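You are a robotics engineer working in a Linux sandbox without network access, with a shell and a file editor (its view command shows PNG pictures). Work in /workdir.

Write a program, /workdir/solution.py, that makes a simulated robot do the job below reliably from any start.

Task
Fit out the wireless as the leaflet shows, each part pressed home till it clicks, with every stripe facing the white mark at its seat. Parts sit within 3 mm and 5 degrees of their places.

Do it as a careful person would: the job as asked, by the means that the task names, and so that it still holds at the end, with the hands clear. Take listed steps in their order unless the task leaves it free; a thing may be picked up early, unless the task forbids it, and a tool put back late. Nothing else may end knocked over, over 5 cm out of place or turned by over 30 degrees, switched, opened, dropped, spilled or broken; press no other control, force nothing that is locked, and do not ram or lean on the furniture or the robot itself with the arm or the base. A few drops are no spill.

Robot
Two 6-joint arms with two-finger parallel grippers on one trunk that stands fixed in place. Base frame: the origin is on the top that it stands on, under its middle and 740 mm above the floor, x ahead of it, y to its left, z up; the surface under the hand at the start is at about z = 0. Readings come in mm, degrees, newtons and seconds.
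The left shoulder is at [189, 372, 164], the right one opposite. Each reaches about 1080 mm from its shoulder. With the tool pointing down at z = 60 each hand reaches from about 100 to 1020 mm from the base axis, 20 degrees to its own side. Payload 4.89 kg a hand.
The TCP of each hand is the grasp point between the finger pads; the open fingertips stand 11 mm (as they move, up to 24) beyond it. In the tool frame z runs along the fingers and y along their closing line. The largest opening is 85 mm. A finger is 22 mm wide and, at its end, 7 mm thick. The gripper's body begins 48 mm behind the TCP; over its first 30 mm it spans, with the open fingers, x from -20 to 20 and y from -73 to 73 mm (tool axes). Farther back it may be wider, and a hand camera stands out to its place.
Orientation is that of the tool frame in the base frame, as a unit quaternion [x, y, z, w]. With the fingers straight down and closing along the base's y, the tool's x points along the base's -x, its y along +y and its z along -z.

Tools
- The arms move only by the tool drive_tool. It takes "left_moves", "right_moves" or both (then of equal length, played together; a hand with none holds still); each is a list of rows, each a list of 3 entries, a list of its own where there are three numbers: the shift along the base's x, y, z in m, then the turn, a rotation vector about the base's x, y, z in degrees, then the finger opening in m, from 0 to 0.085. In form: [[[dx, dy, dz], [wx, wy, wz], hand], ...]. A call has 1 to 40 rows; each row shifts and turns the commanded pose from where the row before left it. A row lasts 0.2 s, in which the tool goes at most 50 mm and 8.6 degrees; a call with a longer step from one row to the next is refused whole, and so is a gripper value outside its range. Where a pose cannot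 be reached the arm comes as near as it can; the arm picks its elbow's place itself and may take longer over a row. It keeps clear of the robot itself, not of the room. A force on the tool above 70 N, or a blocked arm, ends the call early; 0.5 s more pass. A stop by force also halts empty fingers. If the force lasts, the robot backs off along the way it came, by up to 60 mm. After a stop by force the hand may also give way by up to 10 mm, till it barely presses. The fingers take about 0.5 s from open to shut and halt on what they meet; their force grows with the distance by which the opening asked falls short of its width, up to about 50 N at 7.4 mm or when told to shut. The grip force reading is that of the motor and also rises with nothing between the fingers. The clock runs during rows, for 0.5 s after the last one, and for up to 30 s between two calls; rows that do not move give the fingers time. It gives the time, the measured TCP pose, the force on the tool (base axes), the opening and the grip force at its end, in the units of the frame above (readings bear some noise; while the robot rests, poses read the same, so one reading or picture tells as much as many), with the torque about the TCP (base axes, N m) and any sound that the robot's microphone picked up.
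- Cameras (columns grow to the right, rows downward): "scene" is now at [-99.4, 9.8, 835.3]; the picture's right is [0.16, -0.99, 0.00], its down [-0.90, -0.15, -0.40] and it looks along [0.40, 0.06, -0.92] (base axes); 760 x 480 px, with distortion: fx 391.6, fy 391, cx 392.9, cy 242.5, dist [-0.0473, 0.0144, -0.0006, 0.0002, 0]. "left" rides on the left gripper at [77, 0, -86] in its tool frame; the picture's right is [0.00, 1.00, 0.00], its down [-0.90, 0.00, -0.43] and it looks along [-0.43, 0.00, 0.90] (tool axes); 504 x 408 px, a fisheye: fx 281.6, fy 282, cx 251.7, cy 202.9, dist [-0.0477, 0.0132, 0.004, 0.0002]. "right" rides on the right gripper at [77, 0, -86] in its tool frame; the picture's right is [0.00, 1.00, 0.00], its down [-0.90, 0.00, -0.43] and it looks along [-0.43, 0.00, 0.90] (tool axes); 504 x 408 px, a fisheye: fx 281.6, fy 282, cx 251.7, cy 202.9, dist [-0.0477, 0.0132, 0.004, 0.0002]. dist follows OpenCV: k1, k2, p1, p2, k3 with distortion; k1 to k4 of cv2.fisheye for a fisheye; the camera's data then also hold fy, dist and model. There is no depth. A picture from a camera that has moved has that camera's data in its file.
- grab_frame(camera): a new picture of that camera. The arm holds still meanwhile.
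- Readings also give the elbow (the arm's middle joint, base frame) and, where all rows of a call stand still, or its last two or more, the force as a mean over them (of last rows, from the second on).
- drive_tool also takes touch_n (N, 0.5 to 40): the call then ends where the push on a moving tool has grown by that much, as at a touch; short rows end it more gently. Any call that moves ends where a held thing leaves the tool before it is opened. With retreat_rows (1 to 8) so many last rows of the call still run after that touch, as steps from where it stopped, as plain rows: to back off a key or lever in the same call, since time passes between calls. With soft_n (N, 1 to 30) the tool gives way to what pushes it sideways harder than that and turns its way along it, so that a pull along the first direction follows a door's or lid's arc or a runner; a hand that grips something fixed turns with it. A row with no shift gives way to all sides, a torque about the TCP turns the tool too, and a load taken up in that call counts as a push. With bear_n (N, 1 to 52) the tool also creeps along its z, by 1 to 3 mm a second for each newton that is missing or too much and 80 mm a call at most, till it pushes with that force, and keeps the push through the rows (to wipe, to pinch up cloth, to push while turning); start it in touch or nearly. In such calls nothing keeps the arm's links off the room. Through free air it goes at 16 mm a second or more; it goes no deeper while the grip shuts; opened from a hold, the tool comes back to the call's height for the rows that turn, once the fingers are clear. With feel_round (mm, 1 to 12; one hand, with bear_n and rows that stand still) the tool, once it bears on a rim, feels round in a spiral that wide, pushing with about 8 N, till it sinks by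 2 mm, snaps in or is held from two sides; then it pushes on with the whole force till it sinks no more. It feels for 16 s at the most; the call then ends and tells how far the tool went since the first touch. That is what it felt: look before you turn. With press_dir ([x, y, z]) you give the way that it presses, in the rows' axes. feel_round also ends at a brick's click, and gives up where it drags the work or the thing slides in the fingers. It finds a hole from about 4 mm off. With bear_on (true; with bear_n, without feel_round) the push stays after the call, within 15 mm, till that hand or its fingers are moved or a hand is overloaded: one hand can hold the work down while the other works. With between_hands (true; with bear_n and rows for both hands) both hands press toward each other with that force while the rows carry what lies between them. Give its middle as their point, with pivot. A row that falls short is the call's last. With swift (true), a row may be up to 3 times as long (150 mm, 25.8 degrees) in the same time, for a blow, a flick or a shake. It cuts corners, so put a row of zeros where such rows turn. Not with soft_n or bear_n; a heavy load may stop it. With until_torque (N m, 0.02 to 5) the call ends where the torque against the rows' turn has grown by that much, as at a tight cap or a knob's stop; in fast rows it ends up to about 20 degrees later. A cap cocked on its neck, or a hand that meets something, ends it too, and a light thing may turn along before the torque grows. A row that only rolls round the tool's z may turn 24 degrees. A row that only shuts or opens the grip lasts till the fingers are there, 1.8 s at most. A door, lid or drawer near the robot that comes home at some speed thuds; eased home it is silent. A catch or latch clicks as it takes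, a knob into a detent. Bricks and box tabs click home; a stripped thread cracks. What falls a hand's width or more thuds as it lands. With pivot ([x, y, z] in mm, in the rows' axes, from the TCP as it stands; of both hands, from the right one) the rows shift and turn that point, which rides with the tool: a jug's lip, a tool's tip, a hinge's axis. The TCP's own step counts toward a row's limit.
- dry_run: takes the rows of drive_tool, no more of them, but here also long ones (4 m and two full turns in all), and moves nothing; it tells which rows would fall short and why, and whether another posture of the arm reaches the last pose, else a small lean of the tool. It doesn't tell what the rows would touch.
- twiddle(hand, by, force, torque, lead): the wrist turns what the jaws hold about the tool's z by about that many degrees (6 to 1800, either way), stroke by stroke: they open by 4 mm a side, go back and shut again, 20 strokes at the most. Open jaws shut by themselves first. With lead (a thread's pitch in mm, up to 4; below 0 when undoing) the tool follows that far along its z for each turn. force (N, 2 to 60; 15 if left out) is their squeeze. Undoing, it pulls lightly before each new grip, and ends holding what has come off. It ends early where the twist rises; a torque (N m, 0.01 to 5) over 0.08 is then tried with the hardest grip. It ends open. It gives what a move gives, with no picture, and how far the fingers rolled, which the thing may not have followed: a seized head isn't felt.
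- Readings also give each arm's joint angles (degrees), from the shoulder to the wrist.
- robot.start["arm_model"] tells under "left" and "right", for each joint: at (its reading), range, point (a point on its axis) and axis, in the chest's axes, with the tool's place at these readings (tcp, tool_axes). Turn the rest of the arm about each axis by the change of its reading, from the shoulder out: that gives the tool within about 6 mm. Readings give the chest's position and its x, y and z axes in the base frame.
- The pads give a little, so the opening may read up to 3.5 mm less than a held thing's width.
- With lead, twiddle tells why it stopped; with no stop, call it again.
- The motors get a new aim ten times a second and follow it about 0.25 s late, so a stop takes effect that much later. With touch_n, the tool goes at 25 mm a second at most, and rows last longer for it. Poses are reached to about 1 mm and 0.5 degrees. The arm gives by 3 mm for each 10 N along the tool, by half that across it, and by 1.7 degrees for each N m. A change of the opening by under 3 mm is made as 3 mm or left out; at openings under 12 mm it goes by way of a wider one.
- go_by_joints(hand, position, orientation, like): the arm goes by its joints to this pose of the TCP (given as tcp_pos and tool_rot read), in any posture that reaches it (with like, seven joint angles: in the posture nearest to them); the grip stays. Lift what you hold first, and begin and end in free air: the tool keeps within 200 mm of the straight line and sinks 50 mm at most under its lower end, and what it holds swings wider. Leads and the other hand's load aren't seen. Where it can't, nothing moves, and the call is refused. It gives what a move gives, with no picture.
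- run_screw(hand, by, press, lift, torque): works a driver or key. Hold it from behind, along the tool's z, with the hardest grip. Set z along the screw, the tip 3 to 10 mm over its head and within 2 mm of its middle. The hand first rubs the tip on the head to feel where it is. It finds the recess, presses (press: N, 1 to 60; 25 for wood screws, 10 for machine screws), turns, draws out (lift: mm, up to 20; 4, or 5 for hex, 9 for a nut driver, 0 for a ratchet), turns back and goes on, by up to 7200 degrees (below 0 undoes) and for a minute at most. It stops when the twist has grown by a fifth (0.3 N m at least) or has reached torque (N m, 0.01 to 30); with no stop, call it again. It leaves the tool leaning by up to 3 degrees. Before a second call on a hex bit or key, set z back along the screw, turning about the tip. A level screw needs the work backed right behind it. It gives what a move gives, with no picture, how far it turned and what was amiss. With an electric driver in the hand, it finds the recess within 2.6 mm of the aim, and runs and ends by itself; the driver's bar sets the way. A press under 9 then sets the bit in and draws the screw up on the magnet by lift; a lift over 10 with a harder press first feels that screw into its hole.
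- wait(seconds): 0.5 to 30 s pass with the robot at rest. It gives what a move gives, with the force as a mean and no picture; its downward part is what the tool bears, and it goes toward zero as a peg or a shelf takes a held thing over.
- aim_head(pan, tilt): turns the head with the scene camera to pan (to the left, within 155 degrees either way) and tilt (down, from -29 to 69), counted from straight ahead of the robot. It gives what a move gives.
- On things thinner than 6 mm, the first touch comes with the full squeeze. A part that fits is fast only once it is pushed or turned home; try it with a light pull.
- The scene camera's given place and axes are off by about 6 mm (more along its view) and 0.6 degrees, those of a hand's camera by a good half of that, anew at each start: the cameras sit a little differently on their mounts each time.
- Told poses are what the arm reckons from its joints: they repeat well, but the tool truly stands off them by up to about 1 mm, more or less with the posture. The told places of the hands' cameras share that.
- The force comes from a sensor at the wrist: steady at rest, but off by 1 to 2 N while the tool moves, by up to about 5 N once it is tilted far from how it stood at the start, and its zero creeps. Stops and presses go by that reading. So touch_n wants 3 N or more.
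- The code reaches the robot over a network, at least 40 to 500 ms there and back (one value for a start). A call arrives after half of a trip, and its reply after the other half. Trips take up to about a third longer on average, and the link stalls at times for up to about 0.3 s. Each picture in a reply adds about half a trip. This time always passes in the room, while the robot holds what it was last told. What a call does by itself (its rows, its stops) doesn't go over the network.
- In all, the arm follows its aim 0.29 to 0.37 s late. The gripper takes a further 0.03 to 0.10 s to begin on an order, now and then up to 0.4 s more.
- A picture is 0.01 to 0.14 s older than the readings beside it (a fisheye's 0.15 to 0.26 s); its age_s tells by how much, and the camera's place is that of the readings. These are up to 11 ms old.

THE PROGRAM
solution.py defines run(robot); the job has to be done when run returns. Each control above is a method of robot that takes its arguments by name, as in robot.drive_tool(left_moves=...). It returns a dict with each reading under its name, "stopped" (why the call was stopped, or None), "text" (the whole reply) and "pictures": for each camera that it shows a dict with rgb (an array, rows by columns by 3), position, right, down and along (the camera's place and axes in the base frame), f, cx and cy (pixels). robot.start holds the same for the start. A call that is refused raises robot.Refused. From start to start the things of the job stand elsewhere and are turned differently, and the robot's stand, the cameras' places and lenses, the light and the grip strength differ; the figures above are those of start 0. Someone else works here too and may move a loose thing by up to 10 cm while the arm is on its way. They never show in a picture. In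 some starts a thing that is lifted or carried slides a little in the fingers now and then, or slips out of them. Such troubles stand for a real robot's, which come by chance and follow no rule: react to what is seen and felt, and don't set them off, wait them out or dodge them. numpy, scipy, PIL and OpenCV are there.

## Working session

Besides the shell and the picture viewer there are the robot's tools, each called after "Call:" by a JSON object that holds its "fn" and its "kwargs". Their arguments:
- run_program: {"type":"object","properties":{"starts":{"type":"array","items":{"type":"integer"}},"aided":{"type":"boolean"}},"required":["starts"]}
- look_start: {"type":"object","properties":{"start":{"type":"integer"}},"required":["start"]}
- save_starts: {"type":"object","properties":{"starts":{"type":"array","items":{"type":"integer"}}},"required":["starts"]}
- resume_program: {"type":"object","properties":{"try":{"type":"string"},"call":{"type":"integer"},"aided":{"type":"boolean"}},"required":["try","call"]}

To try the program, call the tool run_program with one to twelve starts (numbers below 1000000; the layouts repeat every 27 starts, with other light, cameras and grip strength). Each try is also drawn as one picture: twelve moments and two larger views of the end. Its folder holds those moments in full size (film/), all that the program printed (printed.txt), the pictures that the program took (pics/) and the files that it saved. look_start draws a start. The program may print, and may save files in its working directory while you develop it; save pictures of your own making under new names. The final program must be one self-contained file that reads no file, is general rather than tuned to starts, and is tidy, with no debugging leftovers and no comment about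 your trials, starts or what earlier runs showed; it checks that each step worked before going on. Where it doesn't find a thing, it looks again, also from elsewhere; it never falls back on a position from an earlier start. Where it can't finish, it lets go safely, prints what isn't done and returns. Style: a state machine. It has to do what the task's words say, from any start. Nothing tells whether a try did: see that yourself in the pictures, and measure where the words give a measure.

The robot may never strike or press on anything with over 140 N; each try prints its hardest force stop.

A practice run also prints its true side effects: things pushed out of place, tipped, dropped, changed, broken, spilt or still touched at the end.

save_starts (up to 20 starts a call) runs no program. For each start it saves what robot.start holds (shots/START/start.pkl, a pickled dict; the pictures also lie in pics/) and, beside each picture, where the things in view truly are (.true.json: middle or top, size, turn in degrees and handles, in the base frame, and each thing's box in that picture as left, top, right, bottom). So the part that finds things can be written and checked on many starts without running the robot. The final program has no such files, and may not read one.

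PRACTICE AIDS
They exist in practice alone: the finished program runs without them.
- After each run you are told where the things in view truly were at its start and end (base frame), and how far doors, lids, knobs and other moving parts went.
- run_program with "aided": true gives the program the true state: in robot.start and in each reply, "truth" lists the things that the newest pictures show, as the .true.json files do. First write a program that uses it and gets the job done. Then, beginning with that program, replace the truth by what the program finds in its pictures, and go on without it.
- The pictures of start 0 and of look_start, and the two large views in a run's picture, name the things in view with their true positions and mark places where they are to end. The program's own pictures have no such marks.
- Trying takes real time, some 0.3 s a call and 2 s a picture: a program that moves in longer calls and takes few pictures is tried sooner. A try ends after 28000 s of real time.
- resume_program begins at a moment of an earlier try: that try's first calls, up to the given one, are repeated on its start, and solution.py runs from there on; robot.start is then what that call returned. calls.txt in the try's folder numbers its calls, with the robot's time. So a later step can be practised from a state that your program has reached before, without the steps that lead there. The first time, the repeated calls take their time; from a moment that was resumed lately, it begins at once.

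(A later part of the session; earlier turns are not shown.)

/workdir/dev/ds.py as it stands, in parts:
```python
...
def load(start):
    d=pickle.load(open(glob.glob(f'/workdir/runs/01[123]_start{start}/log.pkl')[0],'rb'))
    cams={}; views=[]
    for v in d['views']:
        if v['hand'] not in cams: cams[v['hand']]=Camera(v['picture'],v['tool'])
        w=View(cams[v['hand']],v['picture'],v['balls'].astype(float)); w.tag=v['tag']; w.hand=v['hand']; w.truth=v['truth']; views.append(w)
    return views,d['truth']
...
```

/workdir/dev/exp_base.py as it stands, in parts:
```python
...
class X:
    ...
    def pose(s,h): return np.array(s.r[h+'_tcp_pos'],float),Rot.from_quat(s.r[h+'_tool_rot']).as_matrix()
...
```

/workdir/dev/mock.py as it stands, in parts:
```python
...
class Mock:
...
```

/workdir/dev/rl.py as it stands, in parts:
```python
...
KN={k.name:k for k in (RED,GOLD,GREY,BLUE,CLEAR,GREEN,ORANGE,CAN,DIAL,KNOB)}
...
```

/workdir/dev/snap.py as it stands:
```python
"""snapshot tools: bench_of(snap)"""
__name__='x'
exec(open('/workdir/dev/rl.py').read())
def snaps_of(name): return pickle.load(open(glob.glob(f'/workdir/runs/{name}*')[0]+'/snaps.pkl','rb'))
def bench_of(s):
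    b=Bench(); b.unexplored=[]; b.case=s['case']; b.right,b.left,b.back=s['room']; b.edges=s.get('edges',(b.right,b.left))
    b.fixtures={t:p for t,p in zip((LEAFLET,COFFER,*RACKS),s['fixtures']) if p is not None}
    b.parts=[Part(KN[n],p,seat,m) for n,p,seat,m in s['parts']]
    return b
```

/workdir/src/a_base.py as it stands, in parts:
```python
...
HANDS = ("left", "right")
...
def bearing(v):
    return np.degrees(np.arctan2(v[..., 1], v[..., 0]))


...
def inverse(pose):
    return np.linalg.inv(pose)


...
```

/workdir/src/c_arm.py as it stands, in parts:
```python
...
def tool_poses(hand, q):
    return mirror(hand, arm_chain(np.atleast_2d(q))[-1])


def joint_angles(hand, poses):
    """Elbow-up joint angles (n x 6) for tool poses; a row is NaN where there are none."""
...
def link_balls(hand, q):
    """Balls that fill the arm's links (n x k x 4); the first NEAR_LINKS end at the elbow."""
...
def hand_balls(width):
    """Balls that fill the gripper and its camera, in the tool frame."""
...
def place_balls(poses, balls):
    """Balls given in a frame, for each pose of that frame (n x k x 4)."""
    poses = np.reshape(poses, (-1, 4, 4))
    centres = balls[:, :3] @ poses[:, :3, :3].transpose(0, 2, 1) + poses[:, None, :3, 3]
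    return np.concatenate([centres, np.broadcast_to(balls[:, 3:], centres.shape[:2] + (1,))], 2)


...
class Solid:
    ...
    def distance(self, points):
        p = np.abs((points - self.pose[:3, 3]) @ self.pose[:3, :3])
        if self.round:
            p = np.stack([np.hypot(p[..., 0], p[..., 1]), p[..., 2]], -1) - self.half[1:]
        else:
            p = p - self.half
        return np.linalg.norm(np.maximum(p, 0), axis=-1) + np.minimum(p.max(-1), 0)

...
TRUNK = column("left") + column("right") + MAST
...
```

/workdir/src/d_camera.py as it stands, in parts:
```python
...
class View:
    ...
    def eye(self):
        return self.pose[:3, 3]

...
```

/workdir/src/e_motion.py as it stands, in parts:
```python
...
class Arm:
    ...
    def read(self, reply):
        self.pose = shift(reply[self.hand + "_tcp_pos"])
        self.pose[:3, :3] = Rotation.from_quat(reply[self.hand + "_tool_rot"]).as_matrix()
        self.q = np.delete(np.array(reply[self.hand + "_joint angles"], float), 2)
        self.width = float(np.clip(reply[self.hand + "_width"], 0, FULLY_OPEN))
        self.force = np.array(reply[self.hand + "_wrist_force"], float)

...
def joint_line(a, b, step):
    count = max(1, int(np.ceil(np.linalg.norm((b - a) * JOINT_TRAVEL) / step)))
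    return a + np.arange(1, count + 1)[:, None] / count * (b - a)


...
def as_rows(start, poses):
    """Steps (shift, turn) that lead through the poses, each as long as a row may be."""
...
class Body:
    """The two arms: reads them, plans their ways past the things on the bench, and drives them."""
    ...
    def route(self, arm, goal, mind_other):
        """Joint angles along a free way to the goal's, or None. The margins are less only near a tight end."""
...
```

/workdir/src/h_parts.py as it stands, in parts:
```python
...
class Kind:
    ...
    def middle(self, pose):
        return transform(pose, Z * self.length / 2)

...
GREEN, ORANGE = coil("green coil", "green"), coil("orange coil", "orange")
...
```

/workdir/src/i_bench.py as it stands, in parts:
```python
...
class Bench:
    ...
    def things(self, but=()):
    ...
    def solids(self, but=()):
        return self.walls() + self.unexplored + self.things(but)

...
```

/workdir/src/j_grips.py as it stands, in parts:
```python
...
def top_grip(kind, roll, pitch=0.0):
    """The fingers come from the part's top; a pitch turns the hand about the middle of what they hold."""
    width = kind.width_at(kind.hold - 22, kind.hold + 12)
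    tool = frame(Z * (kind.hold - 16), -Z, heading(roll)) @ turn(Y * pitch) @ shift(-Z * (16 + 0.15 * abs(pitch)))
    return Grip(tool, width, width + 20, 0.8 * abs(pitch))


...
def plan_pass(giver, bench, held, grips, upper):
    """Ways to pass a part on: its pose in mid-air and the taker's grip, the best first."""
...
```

```bash
cd /workdir && cat > /tmp/t157.py <<'E'
exec(open('/workdir/dev/snap.py').read())
S=snaps_of('042_start157')
for s in S[:3]:
    b=bench_of(s); print(s['n'],s['why'][:70],'room',np.round(s['room']),s['edges'], s['hold'][0])
    for h,a in zip(HANDS,s['arms']):
        print('  ',h,np.round(a[0][:3,3]),np.round(a[0][:3,2],2),np.round(a[1]),a[7])
    lb=link_balls('left',s['arms'][0][1])[0]; print(np.round(lb))
    for so in b.solids():
        d=(so.distance(lb[:,:3])-lb[:,3]); 
        if d.min()<70: print('    gap',round(d.min()),d.argmin(),type(so).__name__,np.round(getattr(so,'pose',np.eye(4))[:3,3]))
E
python3 /tmp/t157.py; grep -n "def walls" -B2 -A22 src/i_bench.py; grep -n "def make_room_for" -A12 src/i_bench.py; sed -n 1,199p src/c_arm.py
```

```text
86 the left arm was stopped: stopped in row 11 (left hand): the arm was b room [-650.  714.  680.] (np.float64(-650.0), np.float64(714.0)) left
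   left [ 394. -123.  155.] [ 0.81 -0.01 -0.59] [ 62.  28. 111. 173. 135.  14.] -120.0
   right [ -23. -124.  641.] [-0.  0. -1.] [  80.  -10.   50.   40.   90. -141.] -120.0
[[   7.  392.  164.   62.]
 [ -36.  368.  164.   62.]
 [ -79.  345.  164.   62.]
 [ -62.  355.  164.   53.]
 [ -51.  335.  206.   53.]
 [ -40.  315.  247.   53.]
 [ -30.  295.  289.   53.]
 [ -19.  276.  330.   53.]
 [  -9.  256.  372.   53.]
 [   2.  236.  413.   53.]
 [  13.  216.  455.   53.]
 [  23.  196.  496.   53.]
 [  34.  177.  538.   53.]
 [ 132.  229.  538.   60.]
 [  92.  208.  538.   60.]
 [  52.  187.  538.   60.]
 [  13.  165.  538.   60.]
 [ 149.  239.  538.   42.]
 [ 163.  213.  505.   42.]
 [ 176.  188.  472.   42.]
 [ 190.  163.  439.   42.]
 [ 203.  138.  406.   42.]
 [ 217.  113.  373.   42.]
 [ 230.   88.  340.   42.]
 [ 243.   63.  307.   42.]
 [ 257.   38.  274.   42.]
 [ 270.   13.  241.   42.]
 [ 288.   22.  241.   45.]
 [ 254.    4.  241.   45.]
 [ 220.  -14.  241.   45.]
 [ 186.  -33.  241.   45.]
 [ 151.  -51.  241.   45.]
 [ 158.  -47.  241.   43.]
 [ 172.  -72.  260.   43.]
 [ 185.  -96.  278.   43.]
 [ 198. -120.  297.   43.]
 [ 177. -120.  312.   44.]
 [ 202. -120.  294.   44.]
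 [ 228. -121.  275.   44.]
 [ 253. -121.  257.   44.]
 [ 279. -122.  238.   44.]]
    gap 66 27 Solid [320.  28. 121.]
    gap 61 27 Solid [320.  28. 134.]
    gap 49 27 Solid [320.  28. 143.]
    gap 47 27 Solid [320.  28. 151.]
    gap 44 27 Solid [320.  28. 155.]
    gap 65 29 Solid [200.  17. 123.]
    gap 61 29 Solid [200.  17. 135.]
    gap 48 29 Solid [200.  17. 144.]
    gap 48 29 Solid [200.  17. 152.]
    gap 54 28 Solid [260.  23. 125.]
    gap 50 28 Solid [260.  23. 144.]
    gap 35 28 Solid [260.  23. 153.]
    gap 34 28 Solid [260.  23. 162.]
86 the left arm was stopped: stopped in row 3 (left hand): the arm was bl room [-650.  714.  680.] (np.float64(-650.0), np.float64(714.0)) left
   left [ 392. -115.  165.] [ 0.83 -0.   -0.56] [ 62.  28. 112. 175. 137.  14.] -120.0
   right [ -23. -124.  641.] [-0.  0. -1.] [  80.  -10.   50.   40.   90. -141.] -120.0
[[   7.  392.  164.   62.]
 [ -36.  369.  164.   62.]
 [ -80.  346.  164.   62.]
 [ -62.  355.  164.   53.]
 [ -52.  336.  206.   53.]
 [ -41.  317.  248.   53.]
 [ -31.  297.  289.   53.]
 [ -21.  278.  331.   53.]
 [ -11.  258.  373.   53.]
 [  -0.  239.  415.   53.]
 [  10.  220.  457.   53.]
 [  20.  200.  498.   53.]
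 [  30.  181.  540.   53.]
 [ 129.  233.  540.   60.]
 [  89.  212.  540.   60.]
 [  49.  191.  540.   60.]
 [   9.  170.  540.   60.]
 [ 146.  242.  540.   42.]
 [ 159.  217.  507.   42.]
 [ 173.  192.  474.   42.]
 [ 186.  167.  441.   42.]
 [ 199.  142.  408.   42.]
 [ 212.  117.  374.   42.]
 [ 226.   92.  341.   42.]
 [ 239.   67.  308.   42.]
 [ 252.   43.  275.   42.]
 [ 265.   18.  242.   42.]
 [ 283.   27.  242.   45.]
 [ 249.    9.  242.   45.]
 [ 214.   -9.  242.   45.]
 [ 180.  -27.  242.   45.]
 [ 146.  -46.  242.   45.]
 [ 153.  -42.  242.   43.]
 [ 166.  -66.  261.   43.]
 [ 178.  -90.  280.   43.]
 [ 191. -114.  300.   43.]
 [ 169. -114.  314.   44.]
 [ 196. -114.  297.   44.]
 [ 222. -114.  279.   44.]
 [ 248. -114.  262.   44.]
 [ 274. -114.  244.   44.]]
    gap 67 27 Solid [320.  28. 121.]
    gap 62 27 Solid [320.  28. 134.]
    gap 51 27 Solid [320.  28. 143.]
    gap 49 27 Solid [320.  28. 151.]
    gap 46 27 Solid [320.  28. 155.]
    gap 64 29 Solid [200.  17. 123.]
    gap 61 29 Solid [200.  17. 135.]
    gap 47 29 Solid [200.  17. 144.]
    gap 47 29 Solid [200.  17. 152.]
    gap 55 28 Solid [260.  23. 125.]
    gap 51 28 Solid [260.  23. 144.]
    gap 36 28 Solid [260.  23. 153.]
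    gap 34 28 Solid [260.  23. 162.]
86 the left arm was stopped: stopped in row 3 (left hand): the arm was bl room [-650.  714.  680.] (np.float64(-650.0), np.float64(714.0)) left
   left [ 391. -115.  153.] [ 0.83  0.   -0.55] [ 62.  29. 112. 176. 138.  14.] -120.0
   right [ -23. -124.  641.] [-0.  0. -1.] [  80.  -10.   50.   40.   90. -141.] -120.0
[[   7.  392.  164.   62.]
 [ -37.  369.  164.   62.]
 [ -80.  347.  164.   62.]
 [ -62.  356.  164.   53.]
 [ -52.  336.  205.   53.]
 [ -41.  315.  247.   53.]
 [ -30.  295.  288.   53.]
 [ -19.  275.  329.   53.]
 [  -9.  254.  370.   53.]
 [   2.  234.  412.   53.]
 [  13.  214.  453.   53.]
 [  23.  193.  494.   53.]
 [  34.  173.  535.   53.]
 [ 132.  224.  535.   60.]
 [  92.  204.  535.   60.]
 [  52.  183.  535.   60.]
 [  13.  162.  535.   60.]
 [ 150.  234.  535.   42.]
 [ 163.  210.  501.   42.]
 [ 175.  186.  467.   42.]
 [ 188.  161.  433.   42.]
 [ 201.  137.  399.   42.]
 [ 213.  113.  365.   42.]
 [ 226.   89.  331.   42.]
 [ 238.   65.  297.   42.]
 [ 251.   41.  263.   42.]
 [ 264.   17.  229.   42.]
 [ 282.   26.  229.   45.]
 [ 247.    8.  229.   45.]
 [ 213.  -10.  229.   45.]
 [ 179.  -28.  229.   45.]
 [ 144.  -46.  229.   45.]
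 [ 151.  -42.  229.   43.]
 [ 164.  -66.  249.   43.]
 [ 177.  -91.  268.   43.]
 [ 189. -115.  287.   43.]
 [ 168. -115.  301.   44.]
 [ 194. -115.  284.   44.]
 [ 220. -115.  266.   44.]
 [ 246. -115.  249.   44.]
 [ 273. -115.  231.   44.]]
    gap 55 27 Solid [320.  28. 121.]
    gap 50 27 Solid [320.  28. 134.]
    gap 40 27 Solid [320.  28. 143.]
    gap 38 27 Solid [320.  28. 151.]
    gap 35 27 Solid [320.  28. 155.]
    gap 52 29 Solid [200.  17. 123.]
    gap 49 29 Solid [200.  17. 135.]
    gap 35 29 Solid [200.  17. 144.]
    gap 35 29 Solid [200.  17. 152.]
    gap 42 28 Solid [260.  23. 125.]
    gap 38 28 Solid [260.  23. 144.]
    gap 24 28 Solid [260.  23. 153.]
    gap 22 28 Solid [260.  23. 162.]
122-        return solids
123-
124:    def walls(self):
125-        """The bench's top first, then the bounds of the room."""
126-        centres = [[0, 0, -2000], [0, self.right - 2000, 0], [0, self.left + 2000, 0], [self.back + 2000, 0, 0]]
127-        centres += [[BACK_BESIDE + 2000, edge + 2000 * np.sign(edge), 0] for edge in self.edges]
128-        return [box(WORLD, centre, [4000] * 3) for centre in centres]
129-
130-    def solids(self, but=()):
131-        return self.walls() + self.unexplored + self.things(but)
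132-
133-    def find_edges(self, chart):
134-        """Widens the room to the sides as far as the chart shows the wooden top."""
135-        front = (chart.cells[0, :, 0] > 150) & (chart.cells[0, :, 0] < 520)
136-        seen = chart.seen[:, front].sum(1)
137-        wooden = chart.layer("wood rack")[:, front].sum(1) / np.maximum(seen, 1)
138-        gain = np.cumsum(np.where(seen > 10, wooden - 0.45, -0.2))
139-        ys = chart.cells[:, 0, 1]
140-        right, left = ys[np.argmin(np.where(ys < 0, gain, np.inf))], ys[np.argmax(np.where(ys > 0, gain, -np.inf))]
141-        self.edges = (min(self.edges[0], right + 10), max(self.edges[1], left - 10))
142-        self.right, self.left = min(self.right, self.edges[0]), max(self.left, self.edges[1])
143-        self.beyond = [box(WORLD, [0, y, 0], [4000, 2000, 1000]) for y in (right - 985, left + 985)]
144-
145-    def find_fixtures(self, views, things):
146-        """Finds the things in their order; the racks, which look alike, in the order that fits both best."""
103:    def make_room_for(self, balls):
104-        """Widens the room so that it holds these balls, which are known to stand free."""
105-        low, high = bounds(balls)
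106-        self.right, self.left = min(self.right, low[1] - 16), max(self.left, high[1] + 16)
107-        self.back = max(self.back, high[0] + 16)
108-
109-    def tall_things(self):
110-        """The boxes that may hide a part."""
111-        case = [] if self.case is None else case_solids(self.case)[:1]
112-        return case + [thing.solids(pose)[0] for thing, pose in self.fixtures.items() if thing not in RACKS]
113-
114-    def things(self, but=()):
115-        solids = [] if self.case is None else case_solids(self.case)


# ---------------------------------------------------------------- the robot's body

SHOULDER = np.array([60.0, -420.0, 164.0])  # of the right arm; the left is its mirror image
UPPER_ARM, FOREARM, WRIST_SIDE, WRIST_LINK, TOOL_LENGTH = 425.0, 392.0, 134.0, 100.0, 242.0
JOINT_LOW = np.array([-120.0, -70.0, 12.0, -60.0, 16.0, -172.0])
JOINT_HIGH = np.array([120.0, 95.0, 161.0, 230.0, 164.0, 172.0])
JOINT_TRAVEL = np.array([9.0, 10.0, 7.0, 4.0, 4.0, 1.6])  # mm that a degree moves the arm
FULLY_OPEN = 85.0


def mirror(hand, poses):
    flip = np.array([1.0, -1.0 if hand == "left" else 1.0, 1.0, 1.0])
    return poses * flip[:, None] * flip


def arm_chain(q):
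    """Joint places, the sideways axis and the tool poses of a right arm at angles q (n x 6)."""
    j1, j2, j3, j4, j5, j6 = np.radians(q).T[..., None]
    out = np.cos(j1) * X + np.sin(j1) * Y
    side = np.cos(j1) * Y - np.sin(j1) * X
    pitch = j2 + j3 - j4
    link = np.cos(pitch) * out - np.sin(pitch) * Z
    elbow = SHOULDER + UPPER_ARM * (np.sin(j2) * out + np.cos(j2) * Z)
    wrist = elbow + FOREARM * (np.sin(j2 + j3) * out + np.cos(j2 + j3) * Z)
    centre = wrist + WRIST_SIDE * side + WRIST_LINK * link
    z = np.cos(j5) * side - np.sin(j5) * (np.sin(pitch) * out + np.cos(pitch) * Z)
    x = -np.cos(j6) * link - np.sin(j6) * np.cross(z, link)
    poses = np.tile(np.eye(4), (len(q), 1, 1))
    poses[:, :3] = np.stack([x, np.cross(z, x), z, centre + TOOL_LENGTH * z], 2)
    return elbow, wrist, centre, side, poses


def tool_poses(hand, q):
    return mirror(hand, arm_chain(np.atleast_2d(q))[-1])


def joint_angles(hand, poses):
    """Elbow-up joint angles (n x 6) for tool poses; a row is NaN where there are none."""
    poses = mirror(hand, np.reshape(poses, (-1, 4, 4)))
    x, z = poses[:, :3, 0], poses[:, :3, 2]
    centre = poses[:, :3, 3] - TOOL_LENGTH * z - SHOULDER
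    with np.errstate(invalid="ignore"):
        reach = np.sqrt(centre[:, 0] ** 2 + centre[:, 1] ** 2 - WRIST_SIDE ** 2)
        j1 = np.radians(wrap(bearing(centre))) - np.arctan2(WRIST_SIDE, reach)
        out = heading(np.degrees(j1))
        side = np.cross(Z, out)
        j5 = np.arccos(np.sum(z * side, 1))
        pitch = np.arctan2(-np.sum(z * out, 1), -z[:, 2])
        link = np.cos(pitch)[:, None] * out - np.sin(pitch)[:, None] * Z
        j6 = np.arctan2(-np.sum(x * np.cross(z, link), 1), -np.sum(x * link, 1))
        far, high = reach - WRIST_LINK * np.cos(pitch), centre[:, 2] + WRIST_LINK * np.sin(pitch)
        j3 = np.arccos((far ** 2 + high ** 2 - UPPER_ARM ** 2 - FOREARM ** 2) / (2 * UPPER_ARM * FOREARM))
        j2 = np.arctan2(far, high) - np.arctan2(FOREARM * np.sin(j3), UPPER_ARM + FOREARM * np.cos(j3))
    q = np.degrees(np.stack([j1, j2, j3, j2 + j3 - pitch, j5, j6], 1))
    q[~(np.all((q >= JOINT_LOW) & (q <= JOINT_HIGH), 1) & (reach > 40))] = np.nan
    return q


def beads(a, b, count, radius):
    """Balls (x, y, z, radius) in a row from a to b."""
    share = np.linspace(0, 1, count)[:, None]
    centres = np.asarray(a, float)[..., None, :] * (1 - share) + np.asarray(b, float)[..., None, :] * share
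    return np.concatenate([centres, np.full(centres.shape[:-1] + (1,), radius)], -1)


def link_balls(hand, q):
    """Balls that fill the arm's links (n x k x 4); the first NEAR_LINKS end at the elbow."""
    elbow, wrist, centre, side, poses = arm_chain(np.atleast_2d(q))
    z = poses[:, :3, 2]
    balls = np.concatenate([
        beads(SHOULDER + 60 * side, SHOULDER + 158 * side, 3, 62),
        beads(SHOULDER + 138 * side, elbow + 138 * side, 10, 53),
        beads(elbow + 27 * side, elbow + 162 * side, 4, 60),
        beads(elbow + 7 * side, wrist + 7 * side, 10, 42),
        beads(wrist - 13 * side, wrist + (WRIST_SIDE + 8) * side, 5, 45),
        beads(wrist + WRIST_SIDE * side, centre, 4, 43),
        beads(centre - 26 * z, centre + 100 * z, 5, 44)], 1)
    return balls * [1, -1 if hand == "left" else 1, 1, 1]


NEAR_LINKS, FAR_LINKS, ALL_LINKS = 13, 24, 41
PALM = 12  # so many of a hand's balls, the last, fill its body and its camera


def fingertip(width):
    """How far the fingertips stand beyond the TCP at this opening."""
    return 11.0 + np.sqrt(57.15 ** 2 - (width / 2 - 4.9) ** 2) - 43.04


@lru_cache(200)
def hand_balls(width):
    """Balls that fill the gripper and its camera, in the tool frame."""
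    tip, inner = fingertip(width), width / 2
    knuckle = np.array([0, inner + 25.7, tip - 51])
    finger = [beads([x, inner + 3.5, tip - 3.5], [x, inner + 3.5, tip - 34], 6, 3.5) for x in (-7.8, -2.6, 2.6, 7.8)]
    for x in (-3.5, 3.5):
        finger.append(beads([x, inner + 8, tip - 11], [x, inner + 8, tip - 32], 4, 5.6))
        finger.append(beads([x, inner + 13, tip - 39], knuckle + 2 * x * X, 3, 6.5))
        finger.append(beads(knuckle + 2 * x * X, [2 * x, 62, -88], 5, 10.0))
        finger.append(beads([3 * x, inner + 10, tip - 46], [3 * x, 13, -75], 4, 8.0))
    finger = np.concatenate(finger)
    body = [beads([0, -28, -70], [0, 28, -70], 3, 22.0), beads([0, -45, -92], [0, 45, -92], 2, 20.0),
            beads([0, 0, -104], [0, 0, -135], 2, 42.0), beads([42, 0, -135], [78, 0, -105], 3, 16.0),
            beads([80, 0, -96], [80, 0, -96], 1, 23.0), beads([-40, 0, -128], [-40, 0, -128], 1, 18.0)]
    return np.concatenate([finger, finger * [1, -1, 1, 1]] + body)


def place_balls(poses, balls):
    """Balls given in a frame, for each pose of that frame (n x k x 4)."""
    poses = np.reshape(poses, (-1, 4, 4))
    centres = balls[:, :3] @ poses[:, :3, :3].transpose(0, 2, 1) + poses[:, None, :3, 3]
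    return np.concatenate([centres, np.broadcast_to(balls[:, 3:], centres.shape[:2] + (1,))], 2)


def bounds(balls):
    return (balls[..., :3] - balls[..., 3:]).min(-2), (balls[..., :3] + balls[..., 3:]).max(-2)


def near_balls(balls, others, far):
    """Those of the balls (n x k x 4) that come near the others in any of the n arrangements."""
    low, high = bounds(others)
    reach = balls[..., 3:] + far
    near = (balls[..., :3] > low[:, None] - reach) & (balls[..., :3] < high[:, None] + reach)
    return balls[:, near.all(2).any(0)]


def ball_gap(a, b, far=60.0):
    """The least gap (up to far) between two sets of balls (n x k x 4; n may be 1), for each n."""
    count = max(len(a), len(b))
    a, b = near_balls(a, b, far), near_balls(b, a, far)
    gap = np.full(count, far)
    if a.size and b.size:
        a, b = (np.broadcast_to(c.astype(np.float32), (count,) + c.shape[1:]) for c in (a, b))
        size = max(1, 500000 // (a.shape[1] * b.shape[1]))
        for i in range(0, count, size):
            p, q = a[i:i + size], b[i:i + size]
            square = (np.sum(p[..., :3] ** 2, 2)[..., None] + np.sum(q[..., :3] ** 2, 2)[:, None]
                      - 2 * p[..., :3] @ q[..., :3].transpose(0, 2, 1))
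            gap[i:i + size] = (np.sqrt(np.abs(square)) - p[..., 3:] - q[:, None, :, 3]).min((1, 2))
    return np.minimum(gap, far)


@dataclass
class Solid:
    """A box, or a cylinder along z, about the origin of its pose."""
    pose: np.ndarray
    half: tuple
    round: bool = False

    def distance(self, points):
        p = np.abs((points - self.pose[:3, 3]) @ self.pose[:3, :3])
        if self.round:
            p = np.stack([np.hypot(p[..., 0], p[..., 1]), p[..., 2]], -1) - self.half[1:]
        else:
            p = p - self.half
        return np.linalg.norm(np.maximum(p, 0), axis=-1) + np.minimum(p.max(-1), 0)

    def hides(self, eye, points):
        """Whether the box stands between the eye and the points."""
        start = (points - self.pose[:3, 3]) @ self.pose[:3, :3]
        way = (eye - points) @ self.pose[:3, :3] + 1e-9
        middle, spread = -start / way, np.abs(self.half / way)
        enter, leave = (middle - spread).max(-1), (middle + spread).min(-1)
        return (enter < leave) & (leave > 0) & (enter < 1)


def box(pose, centre, size):
    return Solid(pose @ shift(centre), tuple(np.array(size) / 2))


def cylinder(pose, low, high, radius):
    return Solid(pose @ shift(Z * (low + high) / 2), (radius, radius, (high - low) / 2), True)


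def solid_gap(balls, solids, far=60.0):
    """The least gap (up to far) between balls (n x k x 4) and solids, for each n."""
    gap = np.full(len(balls), far)
    low, high = bounds(balls)
    for solid in solids:
        centre, extent = solid.pose[:3, 3], np.abs(solid.pose[:3, :3]) @ solid.half
        near = np.all((low < centre + extent + far) & (high > centre - extent - far), 1)
        if near.any():
            gaps = solid.distance(balls[near, :, :3]) - balls[near, :, 3]
            gap[near] = np.minimum(gap[near], gaps.min(1))
    return gap


def column(hand):
    foot = shift([SHOULDER[0], SHOULDER[1] * (-1 if hand == "left" else 1), 0])
    return [cylinder(foot, 0, 100, 76), cylinder(foot, 0, 240, 62)]


MAST = [cylinder(np.eye(4), 0, 30, 40), cylinder(frame([10, 0, 0], [-0.23, 0, 1]), 0, 880, 25),
        box(np.eye(4), [-125, 0, 850], [130, 100, 110])]
TRUNK = column("left") + column("right") + MAST
COLUMN_BALLS = np.concatenate([beads([60, y, 25], [60, y, 190], 7, 60) for y in (-420, 420)]
                              + [beads([15, 0, 30], [-60, 0, 400], 9, 38)])
```

```bash
cd /workdir && sed -n 1,110p src/l_hands.py; cat dev/mock.py | head -60; sed -n 310,330p src/m_job.py
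```

```text
# ---------------------------------------------------------------- holding a part

PADS = 14.0  # how far beyond the TCP the pads hold a part
SHOWN_ROLLS = np.array([-120.0, 0.0, 120.0])
SIDE_ANGLES = np.arange(-80.0, 81.0)


@dataclass
class Hold:
    """A part in a hand, with its pose in the tool's frame."""
    arm: Arm
    kind: Kind
    pose: np.ndarray
    width: float
    from_top: bool
    stripe_known: bool = False
    just_found: bool = False  # whether it has been looked at from all round since it last gave trouble

    @property
    def place(self):
        return self.arm.pose @ self.pose

    def swung(self, sightings):
        """The likeliest poses that the part may have taken by swinging between the pads and sliding in them.

        There is one for each angle among them, since clear glass tells little by its colour.
        """
        held_at = transform(inverse(self.pose), Z * PADS)[2]
        turns = np.array([turn(Y * angle) for angle in range(-90, 91, 10)]) @ shift(-self.pose[:3, 3]) @ self.pose
        poses = np.concatenate([shift(Z * depth) @ turns @ shift(-Z * (held_at + slide))
                                for depth in (PADS, PADS + 8) for slide in (-16, -8, 0, 8, 16)])
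        off_palm = ball_gap(place_balls(poses, self.kind.balls(WORLD)), hand_balls(self.width)[None, -PALM:]) > 12
        order = np.argsort(-colour_fits(self.kind, sightings, poses))
        order = order[off_palm[order]]
        by_angle = order[np.unique(order % len(turns), return_index=True)[1]]
        return poses[np.union1d(order[:10], by_angle)]

    def put(self, pose):
        self.pose, self.arm.load = pose, self.kind.balls(pose)

    def refit(self, views, slack, shifts=()):
        """Corrects the pose by views of the held part, trying it shifted too. Returns how plainly they show it."""
        guesses = [self.pose] + [self.pose @ shift(by) for by in shifts]
        score, pose = best_fit(self.kind, [(view, self.arm.pose) for view in views], guesses, slack)
        print('  refit', round(score, 2))  # DEV
        if score > FAINTLY:
            self.put(pose)
        return score


def take(body, arm, kind, grip, from_top):
    """Shuts the hand on a part. Returns the hold, or None if the fingers don't stand at its width."""
    body.set_opening(arm, 0)
    if abs(arm.width - grip.width + 1) > 4:
        return None
    pose = inverse(grip.tool)
    pose[1, 3] -= kind.middle(pose)[1]
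    arm.load = kind.balls(pose)
    return Hold(arm, kind, pose, arm.width, from_top)


def let_go(body, arm, spare):
    arm.load = NO_BALLS
    body.set_opening(arm, arm.width + spare)


def pass_on(body, hold, grips, to_top):
    """Passes the part to the other hand, which takes it with one of the grips. Returns the new hold."""
    giver, taker, kind = hold.arm, hold.arm.other, hold.kind
    for place, grip in itertools.islice(plan_pass(giver, body.bench, hold.pose, grips, taker if to_top else giver), 5):
        try:
            body.set_opening(taker, grip.opening)
            body.travel(giver, place @ inverse(hold.pose))
            body.travel(taker, place @ grip.tool @ shift(-Z * APPROACH), rest=3, keep_other=True)
            break
        except NoWay:
            continue
    else:
        raise NoWay("the hands can't meet")
    trusted, hold.just_found = hold.just_found, False
    if hold.refit([body.look(giver), body.look(taker)], (3, 3, 4, 4, 4)) < PLAINLY and not trusted:
        raise Shifted(f"the {kind.name} is not plainly seen in the hand")
    goal = hold.place @ grip.tool
    body.glide(taker, goal @ shift(-Z * 50), rest=0)
    if body.feel(taker, goal, 7):
        body.glide(taker, goal @ shift(-Z * APPROACH))
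        raise Shifted("the hands touched")
    body.settle(taker, goal)
    new = take(body, taker, kind, grip, to_top)
    if new is None:
        body.set_opening(taker, grip.opening)
        body.glide(taker, goal @ shift(-Z * APPROACH))
        raise Shifted(f"the other hand did not get the {kind.name}")
    new.stripe_known = hold.stripe_known
    let_go(body, giver, 22)
    return new


def side_sights(bench, place):
    """Lines of sight across a pose's z to its origin, with a cost for those that have no plain wood behind it."""
    target = place[:3, 3]
    sights = np.concatenate([leaning(lean, range(0, 360, 24)) for lean in (12, 28, 44, 60)])
    across = np.abs(angle_between(sights, place[:3, 2]) - 90)
    sights, across = sights[across < 28], across[across < 28]
    behind = np.stack([target + sights * ((z - target[2]) / sights[:, 2:]) for z in (0, 50)], 1)
    clutter = solid_gap(np.insert(behind, 3, 0, 2), bench.solids()[1:] + TRUNK, 50.0)
    return sights, 12 * across + 8 * (50 - np.maximum(clutter, 0))

"""kinematic stand-in for the robot (no pictures)"""
import pickle,json,numpy as np
from scipy.spatial.transform import Rotation as Rot
class Mock:
    class Refused(Exception): pass
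    def __init__(s,S,start,truth=None):
        s.S=S; s.start=pickle.load(open(f'/workdir/shots/{start}/start.pkl','rb')); s.r=dict(s.start); s.t=0; s.truth=truth or json.load(open(f'/workdir/shots/{start}/pics/000_scene.true.json'))['things']
        s.pose={}; s.mount={}; s.calls=0; s.hold={}
        for h in('left','right'):
            P=np.eye(4); P[:3,3]=s.start[h+'_tcp_pos']; P[:3,:3]=Rot.from_quat(s.start[h+'_tool_rot']).as_matrix(); s.pose[h]=P
            s.mount[h]=np.linalg.inv(P)@S['picture_pose'](s.start['pictures'][h])
    def drive_tool(s,left_moves=None,right_moves=None,**k):
        s.r=dict(s.r); s.r['stopped']=None; s.calls+=1
        for h,rows in(('left',left_moves),('right',right_moves)):
            if not rows: continue
            assert len(rows)<=40
            P=s.pose[h]
            for d,w,o in rows:
                assert np.linalg.norm(d)<=.05 and (np.linalg.norm(w)<=8.6 or np.linalg.norm(w)<=24 and np.linalg.norm(d)<1e-6),(d,w)
                P=P.copy(); P[:3,3]+=np.array(d)*1000; P[:3,:3]=Rot.from_rotvec(w,degrees=True).as_matrix()@P[:3,:3]; s.t+=.2
            s.t+=.8; q=s.S["joint_angles"](h,P)[0]
            if np.isnan(q[0]): print("mock: short"); continue
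            s.pose[h]=P
            s.r[h+'_tcp_pos']=P[:3,3]; s.r[h+'_tool_rot']=Rot.from_matrix(P[:3,:3]).as_quat(); s.r[h+'_joint angles']=np.insert(q,2,0); s.r[h+'_width']=o*1000 if o>0 else s.hold[h]
        s.r['time']=s.t
        return s.r
    def grab_frame(s,camera):
        C=s.pose[camera]@s.mount[camera]; p=dict(s.start['pictures'][camera]); p.update(position=C[:3,3],right=C[:3,0],down=C[:3,1],along=C[:3,2]); s.t+=1
        return dict(pictures={camera:p},truth=s.truth)

    def pass_back(self):
        """The other hand takes the part by its foot, so that it can be taken anew or laid down."""
        kind, ways = self.hold.kind, itertools.product(range(0, 360, 30), (False, True))
        self.pass_part([cross_grip(kind, foot_height(kind), side, flip) for side, flip in ways], False)
        return self.lay_down if self.only_moving or self.troubles > MOST_TROUBLES else self.pass_to_top

    def measure(self):
        measure(self.body, self.hold)
        self.body.forget_shunned()
        return self.come_over_seat

    def lay_down(self):
        """Lays the part on free wood."""
        body, hold, arm = self.body, self.hold, self.hold.arm
        if hold.from_top and hold.kind.lies:
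            return self.pass_back
        places = plan_resting(arm, self.bench, hold.kind, hold.pose, self.last_seen)
        body.travel_to_any((arm, shift(Z * APPROACH) @ place @ inverse(hold.pose)) for place in places)
        body.feel(arm, shift(-Z * (APPROACH + 6)) @ arm.pose, 4)
        self.part.pose, self.hold = hold.kind.resting(*hold.kind.place_of(hold.place)), None
```

```bash
cd /workdir && cat > /tmp/t157.py <<'E'
exec(open('/workdir/dev/snap.py').read())
exec(open('/workdir/dev/mock.py').read())
S=snaps_of('042_start157'); L=pickle.load(open('/workdir/runs/042_start157/log.pkl','rb'))
print([ (t['name'],t['centre'],t.get('size')) for t in L[85]['truth']])
for n,s in enumerate([S[0]]+S[:2]):
    b=bench_of(s); body=Body(Mock(globals(),157%27),b)
    for arm,a in zip(body.arms,s['arms']): arm.pose,arm.q,arm.width,arm.opening,arm.load,_,arm.caution,arm.stop=a
    if n==0:
        for arm in body.arms: arm.pose=L[85]['tools'][arm.hand]; arm.q=joint_angles(arm.hand,arm.pose)[0]
    held=s['hold'][1]; k=ORANGE; giver=body.left
    side = bearing(inverse(held)[:3, 2])
    grips = [top_grip(k, side + roll) for roll in range(0, 360, 30)]
    for grip, roll in zip(grips, range(0, 360, 30)): grip.cost = 4 * abs(np.cos(np.radians(roll)))
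    place,grip=next(plan_pass(giver,b,held,grips,body.right)); goal=place@inverse(held); q=joint_angles('left',goal)[0]
    print('from',np.round(giver.pose[:3,3]),np.round(giver.q),'goal',np.round(goal[:3,3]),np.round(goal[:3,2],2),np.round(q))
    way=body.route(giver,q,False); fine=np.concatenate([joint_line(a,c,8) for a,c in zip([giver.q,*way],way)]); poses=tool_poses('left',fine)
    rows=as_rows(giver.pose,poses); P=giver.pose.copy()
    for i,(m,r) in enumerate(rows):
        P=P.copy(); P[:3,3]+=m; P[:3,:3]=Rotation.from_rotvec(r,degrees=True).as_matrix()@P[:3,:3]; qq=joint_angles('left',P)[0]; lb=link_balls('left',qq)[0]
        d=np.array([so.distance(lb[:,:3])-lb[:,3] for so in b.things()]); j=np.unravel_index(d.argmin(),d.shape)
        print('  row',i+1,np.round(P[:3,3]),np.round(qq),round(d.min()),'ball',j[1],np.round(lb[j[1]]),np.round(b.things()[j[0]].pose[:3,3]))
E
python3 /tmp/t157.py; sed -n 150,168p src/h_parts.py; grep -n "def solids" -A8 src/h_parts.py;  grep -n "def slabs" -A12 src/h_parts.py
```

```text
[('wireless case', [316.0, 80.0, 33.0], [320.0, 190.0, 66.0]), ('red valve', [441.0, 39.0, 97.0], [31.0, 31.0, 91.0]), ('gold valve', [381.0, 34.0, 101.0], [31.0, 31.0, 99.0]), ('grey valve', [321.0, 28.0, 104.0], [37.0, 37.0, 106.0]), ('clear valve', [261.0, 23.0, 107.0], [40.0, 40.0, 112.0]), ('blue valve', [201.0, 18.0, 102.0], [37.0, 37.0, 102.0]), ('green coil', [432.0, 131.0, 84.0], [31.0, 31.0, 66.0]), ('screening can', [81.0, 156.0, 22.0], [45.0, 45.0, 75.0]), ('orange coil', [382.0, -228.0, 85.0], [31.0, 31.0, 66.0]), ('screening can', [308.0, -87.0, 22.0], [45.0, 45.0, 75.0]), ('fluted knob', [355.0, 357.0, 9.0], [26.0, 26.0, 18.0]), ('fluted knob', [369.0, -306.0, 9.0], [26.0, 26.0, 18.0]), ('tuning dial', [493.0, -293.0, 11.0], [48.0,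 48.0, 21.0]), ('short valve rack', [266.0, -265.0, 11.0], [175.0, 50.0, 22.0]), ('coffer lid', [645.0, -425.0, 59.0], None), ('spares coffer', [646.0, -425.0, 28.0], [140.0, 90.0, 55.0])]
from [ 374. -225.  100.] [ 52.  39.  73. 106.  87.  28.] goal [ 389. -113.  143.] [ 0.83 -0.   -0.56] [ 62.  30. 113. 177. 137.  14.]
  row 1 [ 383. -221.   89.] [ 53.  38.  78. 113.  92.  26.] 158 ball 2 [-67. 326. 164.  62.] [ 79. 158.  21.]
  row 2 [ 391. -215.   83.] [ 54.  37.  82. 121.  98.  25.] 149 ball 27 [419. -58. 318.  45.] [380.  33. 146.]
  row 3 [ 397. -208.   81.] [ 55.  36.  86. 129. 103.  23.] 129 ball 27 [400. -51. 302.  45.] [380.  33. 146.]
  row 4 [ 402. -200.   83.] [ 57.  35.  91. 137. 109.  22.] 110 ball 27 [380. -42. 288.  45.] [380.  33. 146.]
  row 5 [ 405. -188.   90.] [ 58.  34.  96. 146. 115.  20.] 87 ball 27 [358. -30. 271.  45.] [320.  28. 155.]
  row 6 [ 405. -172.  101.] [ 59.  32. 100. 155. 121.  18.] 63 ball 27 [336. -15. 256.  45.] [320.  28. 155.]
  row 7 [ 401. -151.  116.] [ 60.  31. 105. 164. 128.  17.] 42 ball 28 [280. -18. 242.  45.] [260.  23. 162.]
  row 8 [ 394. -127.  134.] [ 62.  30. 110. 172. 134.  15.] 22 ball 28 [257.   1. 229.  45.] [260.  23. 162.]
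  row 9 [ 389. -113.  143.] [ 62.  30. 113. 177. 137.  14.] 15 ball 28 [246.  11. 223.  45.] [260.  23. 162.]
from [ 394. -123.  155.] [ 62.  28. 111. 173. 135.  14.] goal [ 389. -113.  143.] [ 0.83 -0.   -0.56] [ 62.  30. 113. 177. 137.  14.]
  row 1 [ 389. -113.  143.] [ 62.  30. 113. 177. 137.  14.] 15 ball 28 [246.  11. 223.  45.] [260.  23. 162.]
from [ 392. -115.  165.] [ 62.  28. 112. 175. 137.  14.] goal [ 389. -113.  143.] [ 0.83 -0.   -0.56] [ 62.  30. 113. 177. 137.  14.]
  row 1 [ 389. -113.  143.] [ 62.  30. 113. 177. 137.  14.] 15 ball 28 [246.  11. 223.  45.] [260.  23. 162.]
def valve(name, colour, bulb, cap, hold, lean):
    top = bulb[-1][0]
    return Kind(name, colour, BASE + bulb + [(top, 3.3), (top + 7, 3.3)] * cap, BASE_RIMS, hold, lean)


def coil(name, colour):
    return Kind(name, colour, BASE + [(34, 14.2), (62, 14.2), (66, 13.5)], BASE_RIMS + [(66, 13.5, 1)], 67, -3)


RED = valve("red valve", "red", [(34, 14.7), (74, 14.7), (79, 13.2), (82, 10.3), (84, 5)], True, 80, -1)
GOLD = valve("gold valve", "gold", [(34, 14.7), (82, 14.7), (87, 13.2), (90, 10.3), (92, 5)], True, 88, -1)
GREY = valve("grey valve", PALE, [(34, 14.6), (66, 18.2), (73, 18.3), (78, 16.8), (84, 12.3), (87, 11.7),
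                                  (96, 11.5), (98, 9), (99, 5)], True, 83, 3)
BLUE = valve("blue valve", "blue", [(34, 14.3), (66, 17.7), (76, 18.1), (80, 17), (86, 12), (89, 11.3),
                                    (99, 11.2), (102, 7)], False, 84, 3)
CLEAR = valve("clear valve", PALE, [(34, 14.3), (72, 19.3), (85, 19.6), (89, 18), (95, 13), (98, 12),
                                    (109, 11.8), (112, 7)], False, 92, 5)
ANODE = np.outer(np.arange(54, 83, 4), [0, 0, 1, 0])  # points along the grey plate within the clear valve
GREEN, ORANGE = coil("green coil", "green"), coil("orange coil", "orange")
69:    def solids(self, pose):
70-        return [cylinder(pose, *slab) for slab in self.slabs]
71-
72-    def balls(self, pose):
73-        """Balls that fill it."""
74-        heights = np.linspace(min(12, self.length / 2), max(self.length - 12, self.length / 2), 6)
75-        radii = [self.width_at(height - 8, height + 8) / 2 + 1 for height in heights]
76-        return np.column_stack([transform(pose, heights[:, None] * Z), radii])
77-
60:    def slabs(self):
61-        """Cylinders (low, high, radius) that hold it."""
62-        cuts = [0.0]
63-        for height in np.arange(1.0, self.length):
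64-            if np.ptp(self.radius_at(np.arange(cuts[-1] + 0.5, height + 1))) > 3 and height - cuts[-1] > 3:
65-                cuts.append(height)
66-        cuts.append(self.length)
67-        return [(low, high, self.width_at(low + 0.5, high - 0.5) / 2) for low, high in zip(cuts, cuts[1:])]
68-
69-    def solids(self, pose):
70-        return [cylinder(pose, *slab) for slab in self.slabs]
71-
72-    def balls(self, pose):
```

```bash
cd /workdir && grep -l "blocked" runs/*/trace.txt runs/*/printed.txt 2>/dev/null; grep -h "blocked" runs/0[2-4]*/trace.txt | cut -c1-200 | sort | uniq | head -20; grep -o "hardest press of base, trunk or arm so far: [0-9]* N" runs/*/trace.txt | sort | uniq | awk -F: '{print $1,$3}' | sort -u | head -30; ls runs/042_start157 start0/pics shots | head -30
```

```text
runs/041_start128/trace.txt
runs/042_start157/trace.txt
runs/009_start0/printed.txt
runs/009_start2/printed.txt
   STOP stopped in row 11 (left hand): the arm was blocked; the commanded pose is now the measured one 913.6
   STOP stopped in row 3 (left hand): the arm was blocked (forearm on something outside); the commanded pose is now the measured one 917.9
   STOP stopped in row 3 (left hand): the arm was blocked (forearm on something outside); the commanded pose is now the measured one 921.2
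   STOP stopped in row 4 (right hand): the arm was blocked; the commanded pose is now the measured one 638.3
lay_down: the right arm was stopped: stopped in row 4 (right hand): the arm was blocked; the commanded pose is now the measured one
pass_to_top: the left arm was stopped: stopped in row 11 (left hand): the arm was blocked; the commanded pose is now the measured one
pass_to_top: the left arm was stopped: stopped in row 3 (left hand): the arm was blocked (forearm on something outside); the commanded pose is now the measured one
runs/028_start76/trace.txt  38 N
runs/035_start130/trace.txt  70 N
runs/042_start157/trace.txt  79 N
runs/042_start157:
calls.txt
film.png
log.pkl
printed.txt
snaps.pkl
solution.py
trace.txt

shots:
0
1
10
11
12
13
14
15
16
17
18
19
2
20
21
22
23
24
25
26
```

```bash
cd /workdir && for r in 028_start76 035_start130; do echo == $r; n=$(grep -n "hardest press" runs/$r/trace.txt | head -1 | cut -d: -f1); p=$(head -$((n-1)) runs/$r/trace.txt | grep -n "TEXT" | tail -1 | cut -d: -f1); sed -n "${p:-1},${n}p" runs/$r/trace.txt | grep -v "^  push\|^  sight\|^  refit" | cut -c1-230; done; echo; grep -B14 -A8 blocked runs/041_start128/trace.txt | cut -c1-200 | head -40; grep -h -o "'[a-z][a-z ,]*so far[^']*'" runs/*/trace.txt | sed 's/[0-9]\+/N/g' | sort | uniq -c
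```

```text
== 028_start76
   TEXT stopped in row 17 (right hand): the torque grew by the amount asked; the commanded pose is now the measured one ["right joints allow a turn about the tool's z of: [220.0, -130.0]", 'stopped in row 17 (right hand): the torq
key -14.9 [-0.1 -0.4  0. ]
keymid 0.5
[792s cpu43 #91] press 
[802s cpu43 #91] inspect 
inspect green coil 0.7 [-0.2 -0.1 -0.4] 1.0
   TRUTH [-0.  -0.7  0. ] yaw 0.0 tilt 0
[808s cpu44 #92] plan_ahead 
[808s cpu44 #92] next_step orange coil
[808s cpu44 #92] approach 
[824s cpu47 #93] grasp 
[833s cpu48 #94] pass_to_top 
[854s cpu49 #96] measure 
stripes [[31.6, 1.03], [88.04, 0.08], [45.5, 0.01]] expected 103.6 seen 110.5 1.27
[868s cpu50 #100] come_over_seat 
[886s cpu52 #101] lower 
touch at 5.2 [0.8 0.2 1. ] 
touch at 5.2 [1.  0.3 1.4] 
[897s cpu52 #102] align 
[898s cpu52 #102] centre_key 
   TEXT None ["right joints allow a turn about the tool's z of: [220.0, -120.0]", 'hardest press of base, trunk or arm so far: 38 N']
== 035_start130
   TEXT stopped in row 22 (right hand): the torque grew by the amount asked; the commanded pose is now the measured one ["right joints allow a turn about the tool's z of: [210.0, -130.0]", 'stopped in row 22 (right hand): the torq
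key -15.7 [-0.8  0.1  0.6]
keymid 0.2
[754s cpu39 #83] press 
[763s cpu39 #83] inspect 
inspect green coil 0.7 [-0.1  0.1 -0.1] -1.3
   TRUTH [-0.  -0.7  0. ] yaw -1.0 tilt 0
[770s cpu40 #84] plan_ahead 
[770s cpu40 #84] next_step orange coil
[770s cpu40 #84] approach 
[781s cpu42 #85] grasp 
[792s cpu42 #86] pass_to_top 
[812s cpu43 #88] measure 
stripes [[34.67, 0.95], [89.28, 0.06], [52.62, 0.08]] expected 106.7 seen 94.1 0.82
measure: the orange coil's stripe was not made out
[826s cpu44 #92] recover 
[828s cpu44 #92] measure 
stripes [[135.69, 0.14], [97.0, 0.03], [49.7, 1.02]] expected 76.0 seen 76.4 0.88
[842s cpu46 #96] come_over_seat 
[851s cpu47 #97] lower 
touch at 4.1 [0.7 0.4 1.4] 
[862s cpu47 #98] align 
[863s cpu47 #98] centre_key 
   TEXT None ["right joints allow a turn about the tool's z of: [220.0, -120.0]", 'hardest press of base, trunk or arm so far: 70 N']

  refit 0.78
drop: FORCED DROP knob [335. 122.  65.]
[512s cpu42 #64] recover 
[513s cpu42 #64] approach 
[513s cpu42 #64] search 
fallen [395. -80.  77.] -> [396. -84.  75.] 0.64 97
fallen [305. -32.  77.] -> [304. -35.  70.] 0.62 89
fallen [307.  43.  14.] -> [307.  43.  14.] 0.94 88
   FALLEN knob (array([307.,  43.,  14.]), 88, np.True_, np.True_) TRUE [([307.0, 41.0, 13.0], 89), ([212.0, -622.0, 9.0], 0)]
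[600s cpu71 #77] approach 
[610s cpu72 #78] grasp 
  refit 0.68
   MOVING with 18 [[0.0, 0.0, 1.0], [-0.95, 0.31, 0.0]]
[622s cpu73 #79] lay_down 
   STOP stopped in row 4 (right hand): the arm was blocked; the commanded pose is now the measured one 638.3
lay_down: the right arm was stopped: stopped in row 4 (right hand): the arm was blocked; the commanded pose is now the measured one
[638s cpu73 #79] recover 
[640s cpu73 #79] approach 
   HEARD pop 641.4
[644s cpu73 #80] grasp 
  refit 0.94
[655s cpu73 #81] come_over_seat 
[658s cpu73 #82] lower 
touch at 2.2 [0.9 1.  0.3] 
     13 'hardest press of base, trunk or arm so far: N N'
      5 'stops so far: N'
     31 'stops so far: N, the hardest at N N'
```

```bash
cd /workdir && cat > /tmp/t128.py <<'E'
exec(open('/workdir/dev/snap.py').read())
S=snaps_of('041_start128'); L=pickle.load(open('/workdir/runs/041_start128/log.pkl','rb'))
for s in S:
    if 'blocked' not in s['why']: continue
    b=bench_of(s); print(s['n'],s['why'][:70],'room',np.round(s['room']),s['edges'], s['hold'], [(n,np.round(KN[n].middle(p))) for n,p,se,m in s['parts'] if p is not None and n=='knob'])
    for h,a in zip(HANDS,s['arms']):
        print('  ',h,np.round(a[0][:3,3]),np.round(a[0][:3,2],2),np.round(a[1]),a[2],a[3])
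        lb=np.concatenate([link_balls(h,a[1])[0],place_balls(a[0],hand_balls(a[2]))[0]])
        for so in b.solids()+TRUNK:
            d=(so.distance(lb[:,:3])-lb[:,3]); 
            if -30<d.min()<35: print('    gap',round(d.min()),d.argmin(),np.round(lb[d.argmin()]),np.round(so.pose[:3,3]),np.round(so.half))
    for i in (78,79,80): print(i,[(t['name'],t['centre'],t.get('tilt')) for t in L[i]['truth'] if t['name'] in('wireless case','fluted knob','tuning dial','clear valve')])
E
python3 /tmp/t128.py; grep " 6[34][0-9]\.[0-9] s" runs/041_start128/calls.txt
```

```text
79 the right arm was stopped: stopped in row 4 (right hand): the arm was  room [-846.  540.  680.] (np.float64(-846.0), 540.0) None [('knob', array([ 213., -621.,    9.])), ('knob', array([410., 250.,   9.]))]
   left [ 97. 214. 709.] [-0.  0. -1.] [ 40. -10.  30.  20.  90. -64.] 60.8 60.4
    gap 2 0 [ 21. 374. 164.  62.] [ 60. 420.  50.] [76. 76. 50.]
   right [411. 176.  83.] [-0.    0.75 -0.66] [ 36.  33. 114. 180.  52.  47.] 34.0 34.0
    gap 9 27 [ 428. -173.  189.   45.] [ 402. -212.  125.] [20. 20. 17.]
    gap 8 27 [ 428. -173.  189.   45.] [ 402. -212.  144.] [16. 16.  2.]
    gap -1 27 [ 428. -173.  189.   45.] [ 402. -212.  153.] [13. 13.  8.]
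    gap 0 27 [ 428. -173.  189.   45.] [ 402. -212.  162.] [9. 9. 1.]
    gap 2 0 [  25. -371.  164.   62.] [  60. -420.   50.] [76. 76. 50.]
78 [('wireless case', [347.0, -156.0, 33.0], 0), ('clear valve', [402.0, -212.0, 107.0], 0), ('fluted knob', [329.0, 45.0, 80.0], 89), ('fluted knob', [212.0, -622.0, 9.0], 0), ('tuning dial', [307.0, -158.0, 65.0], 0)]
79 [('wireless case', [348.0, -160.0, 33.0], 0), ('clear valve', [402.0, -218.0, 107.0], 0), ('fluted knob', [408.0, 248.0, 9.0], 0), ('fluted knob', [212.0, -622.0, 9.0], 0), ('tuning dial', [308.0, -161.0, 65.0], 0)]
80 [('wireless case', [348.0, -160.0, 33.0], 0), ('clear valve', [402.0, -218.0, 107.0], 0), ('fluted knob', [408.0, 248.0, 78.0], 0), ('fluted knob', [212.0, -622.0, 9.0], 0), ('tuning dial', [308.0, -161.0, 65.0], 0)]
270 630.5 s drive_tool
271 634.5 s drive_tool
272 636.1 s drive_tool
273 638.3 s drive_tool
274 639.6 s drive_tool
275 641.4 s drive_tool
276 644.4 s drive_tool
277 644.5 s grab_frame
278 646.3 s drive_tool
279 647.5 s drive_tool
```

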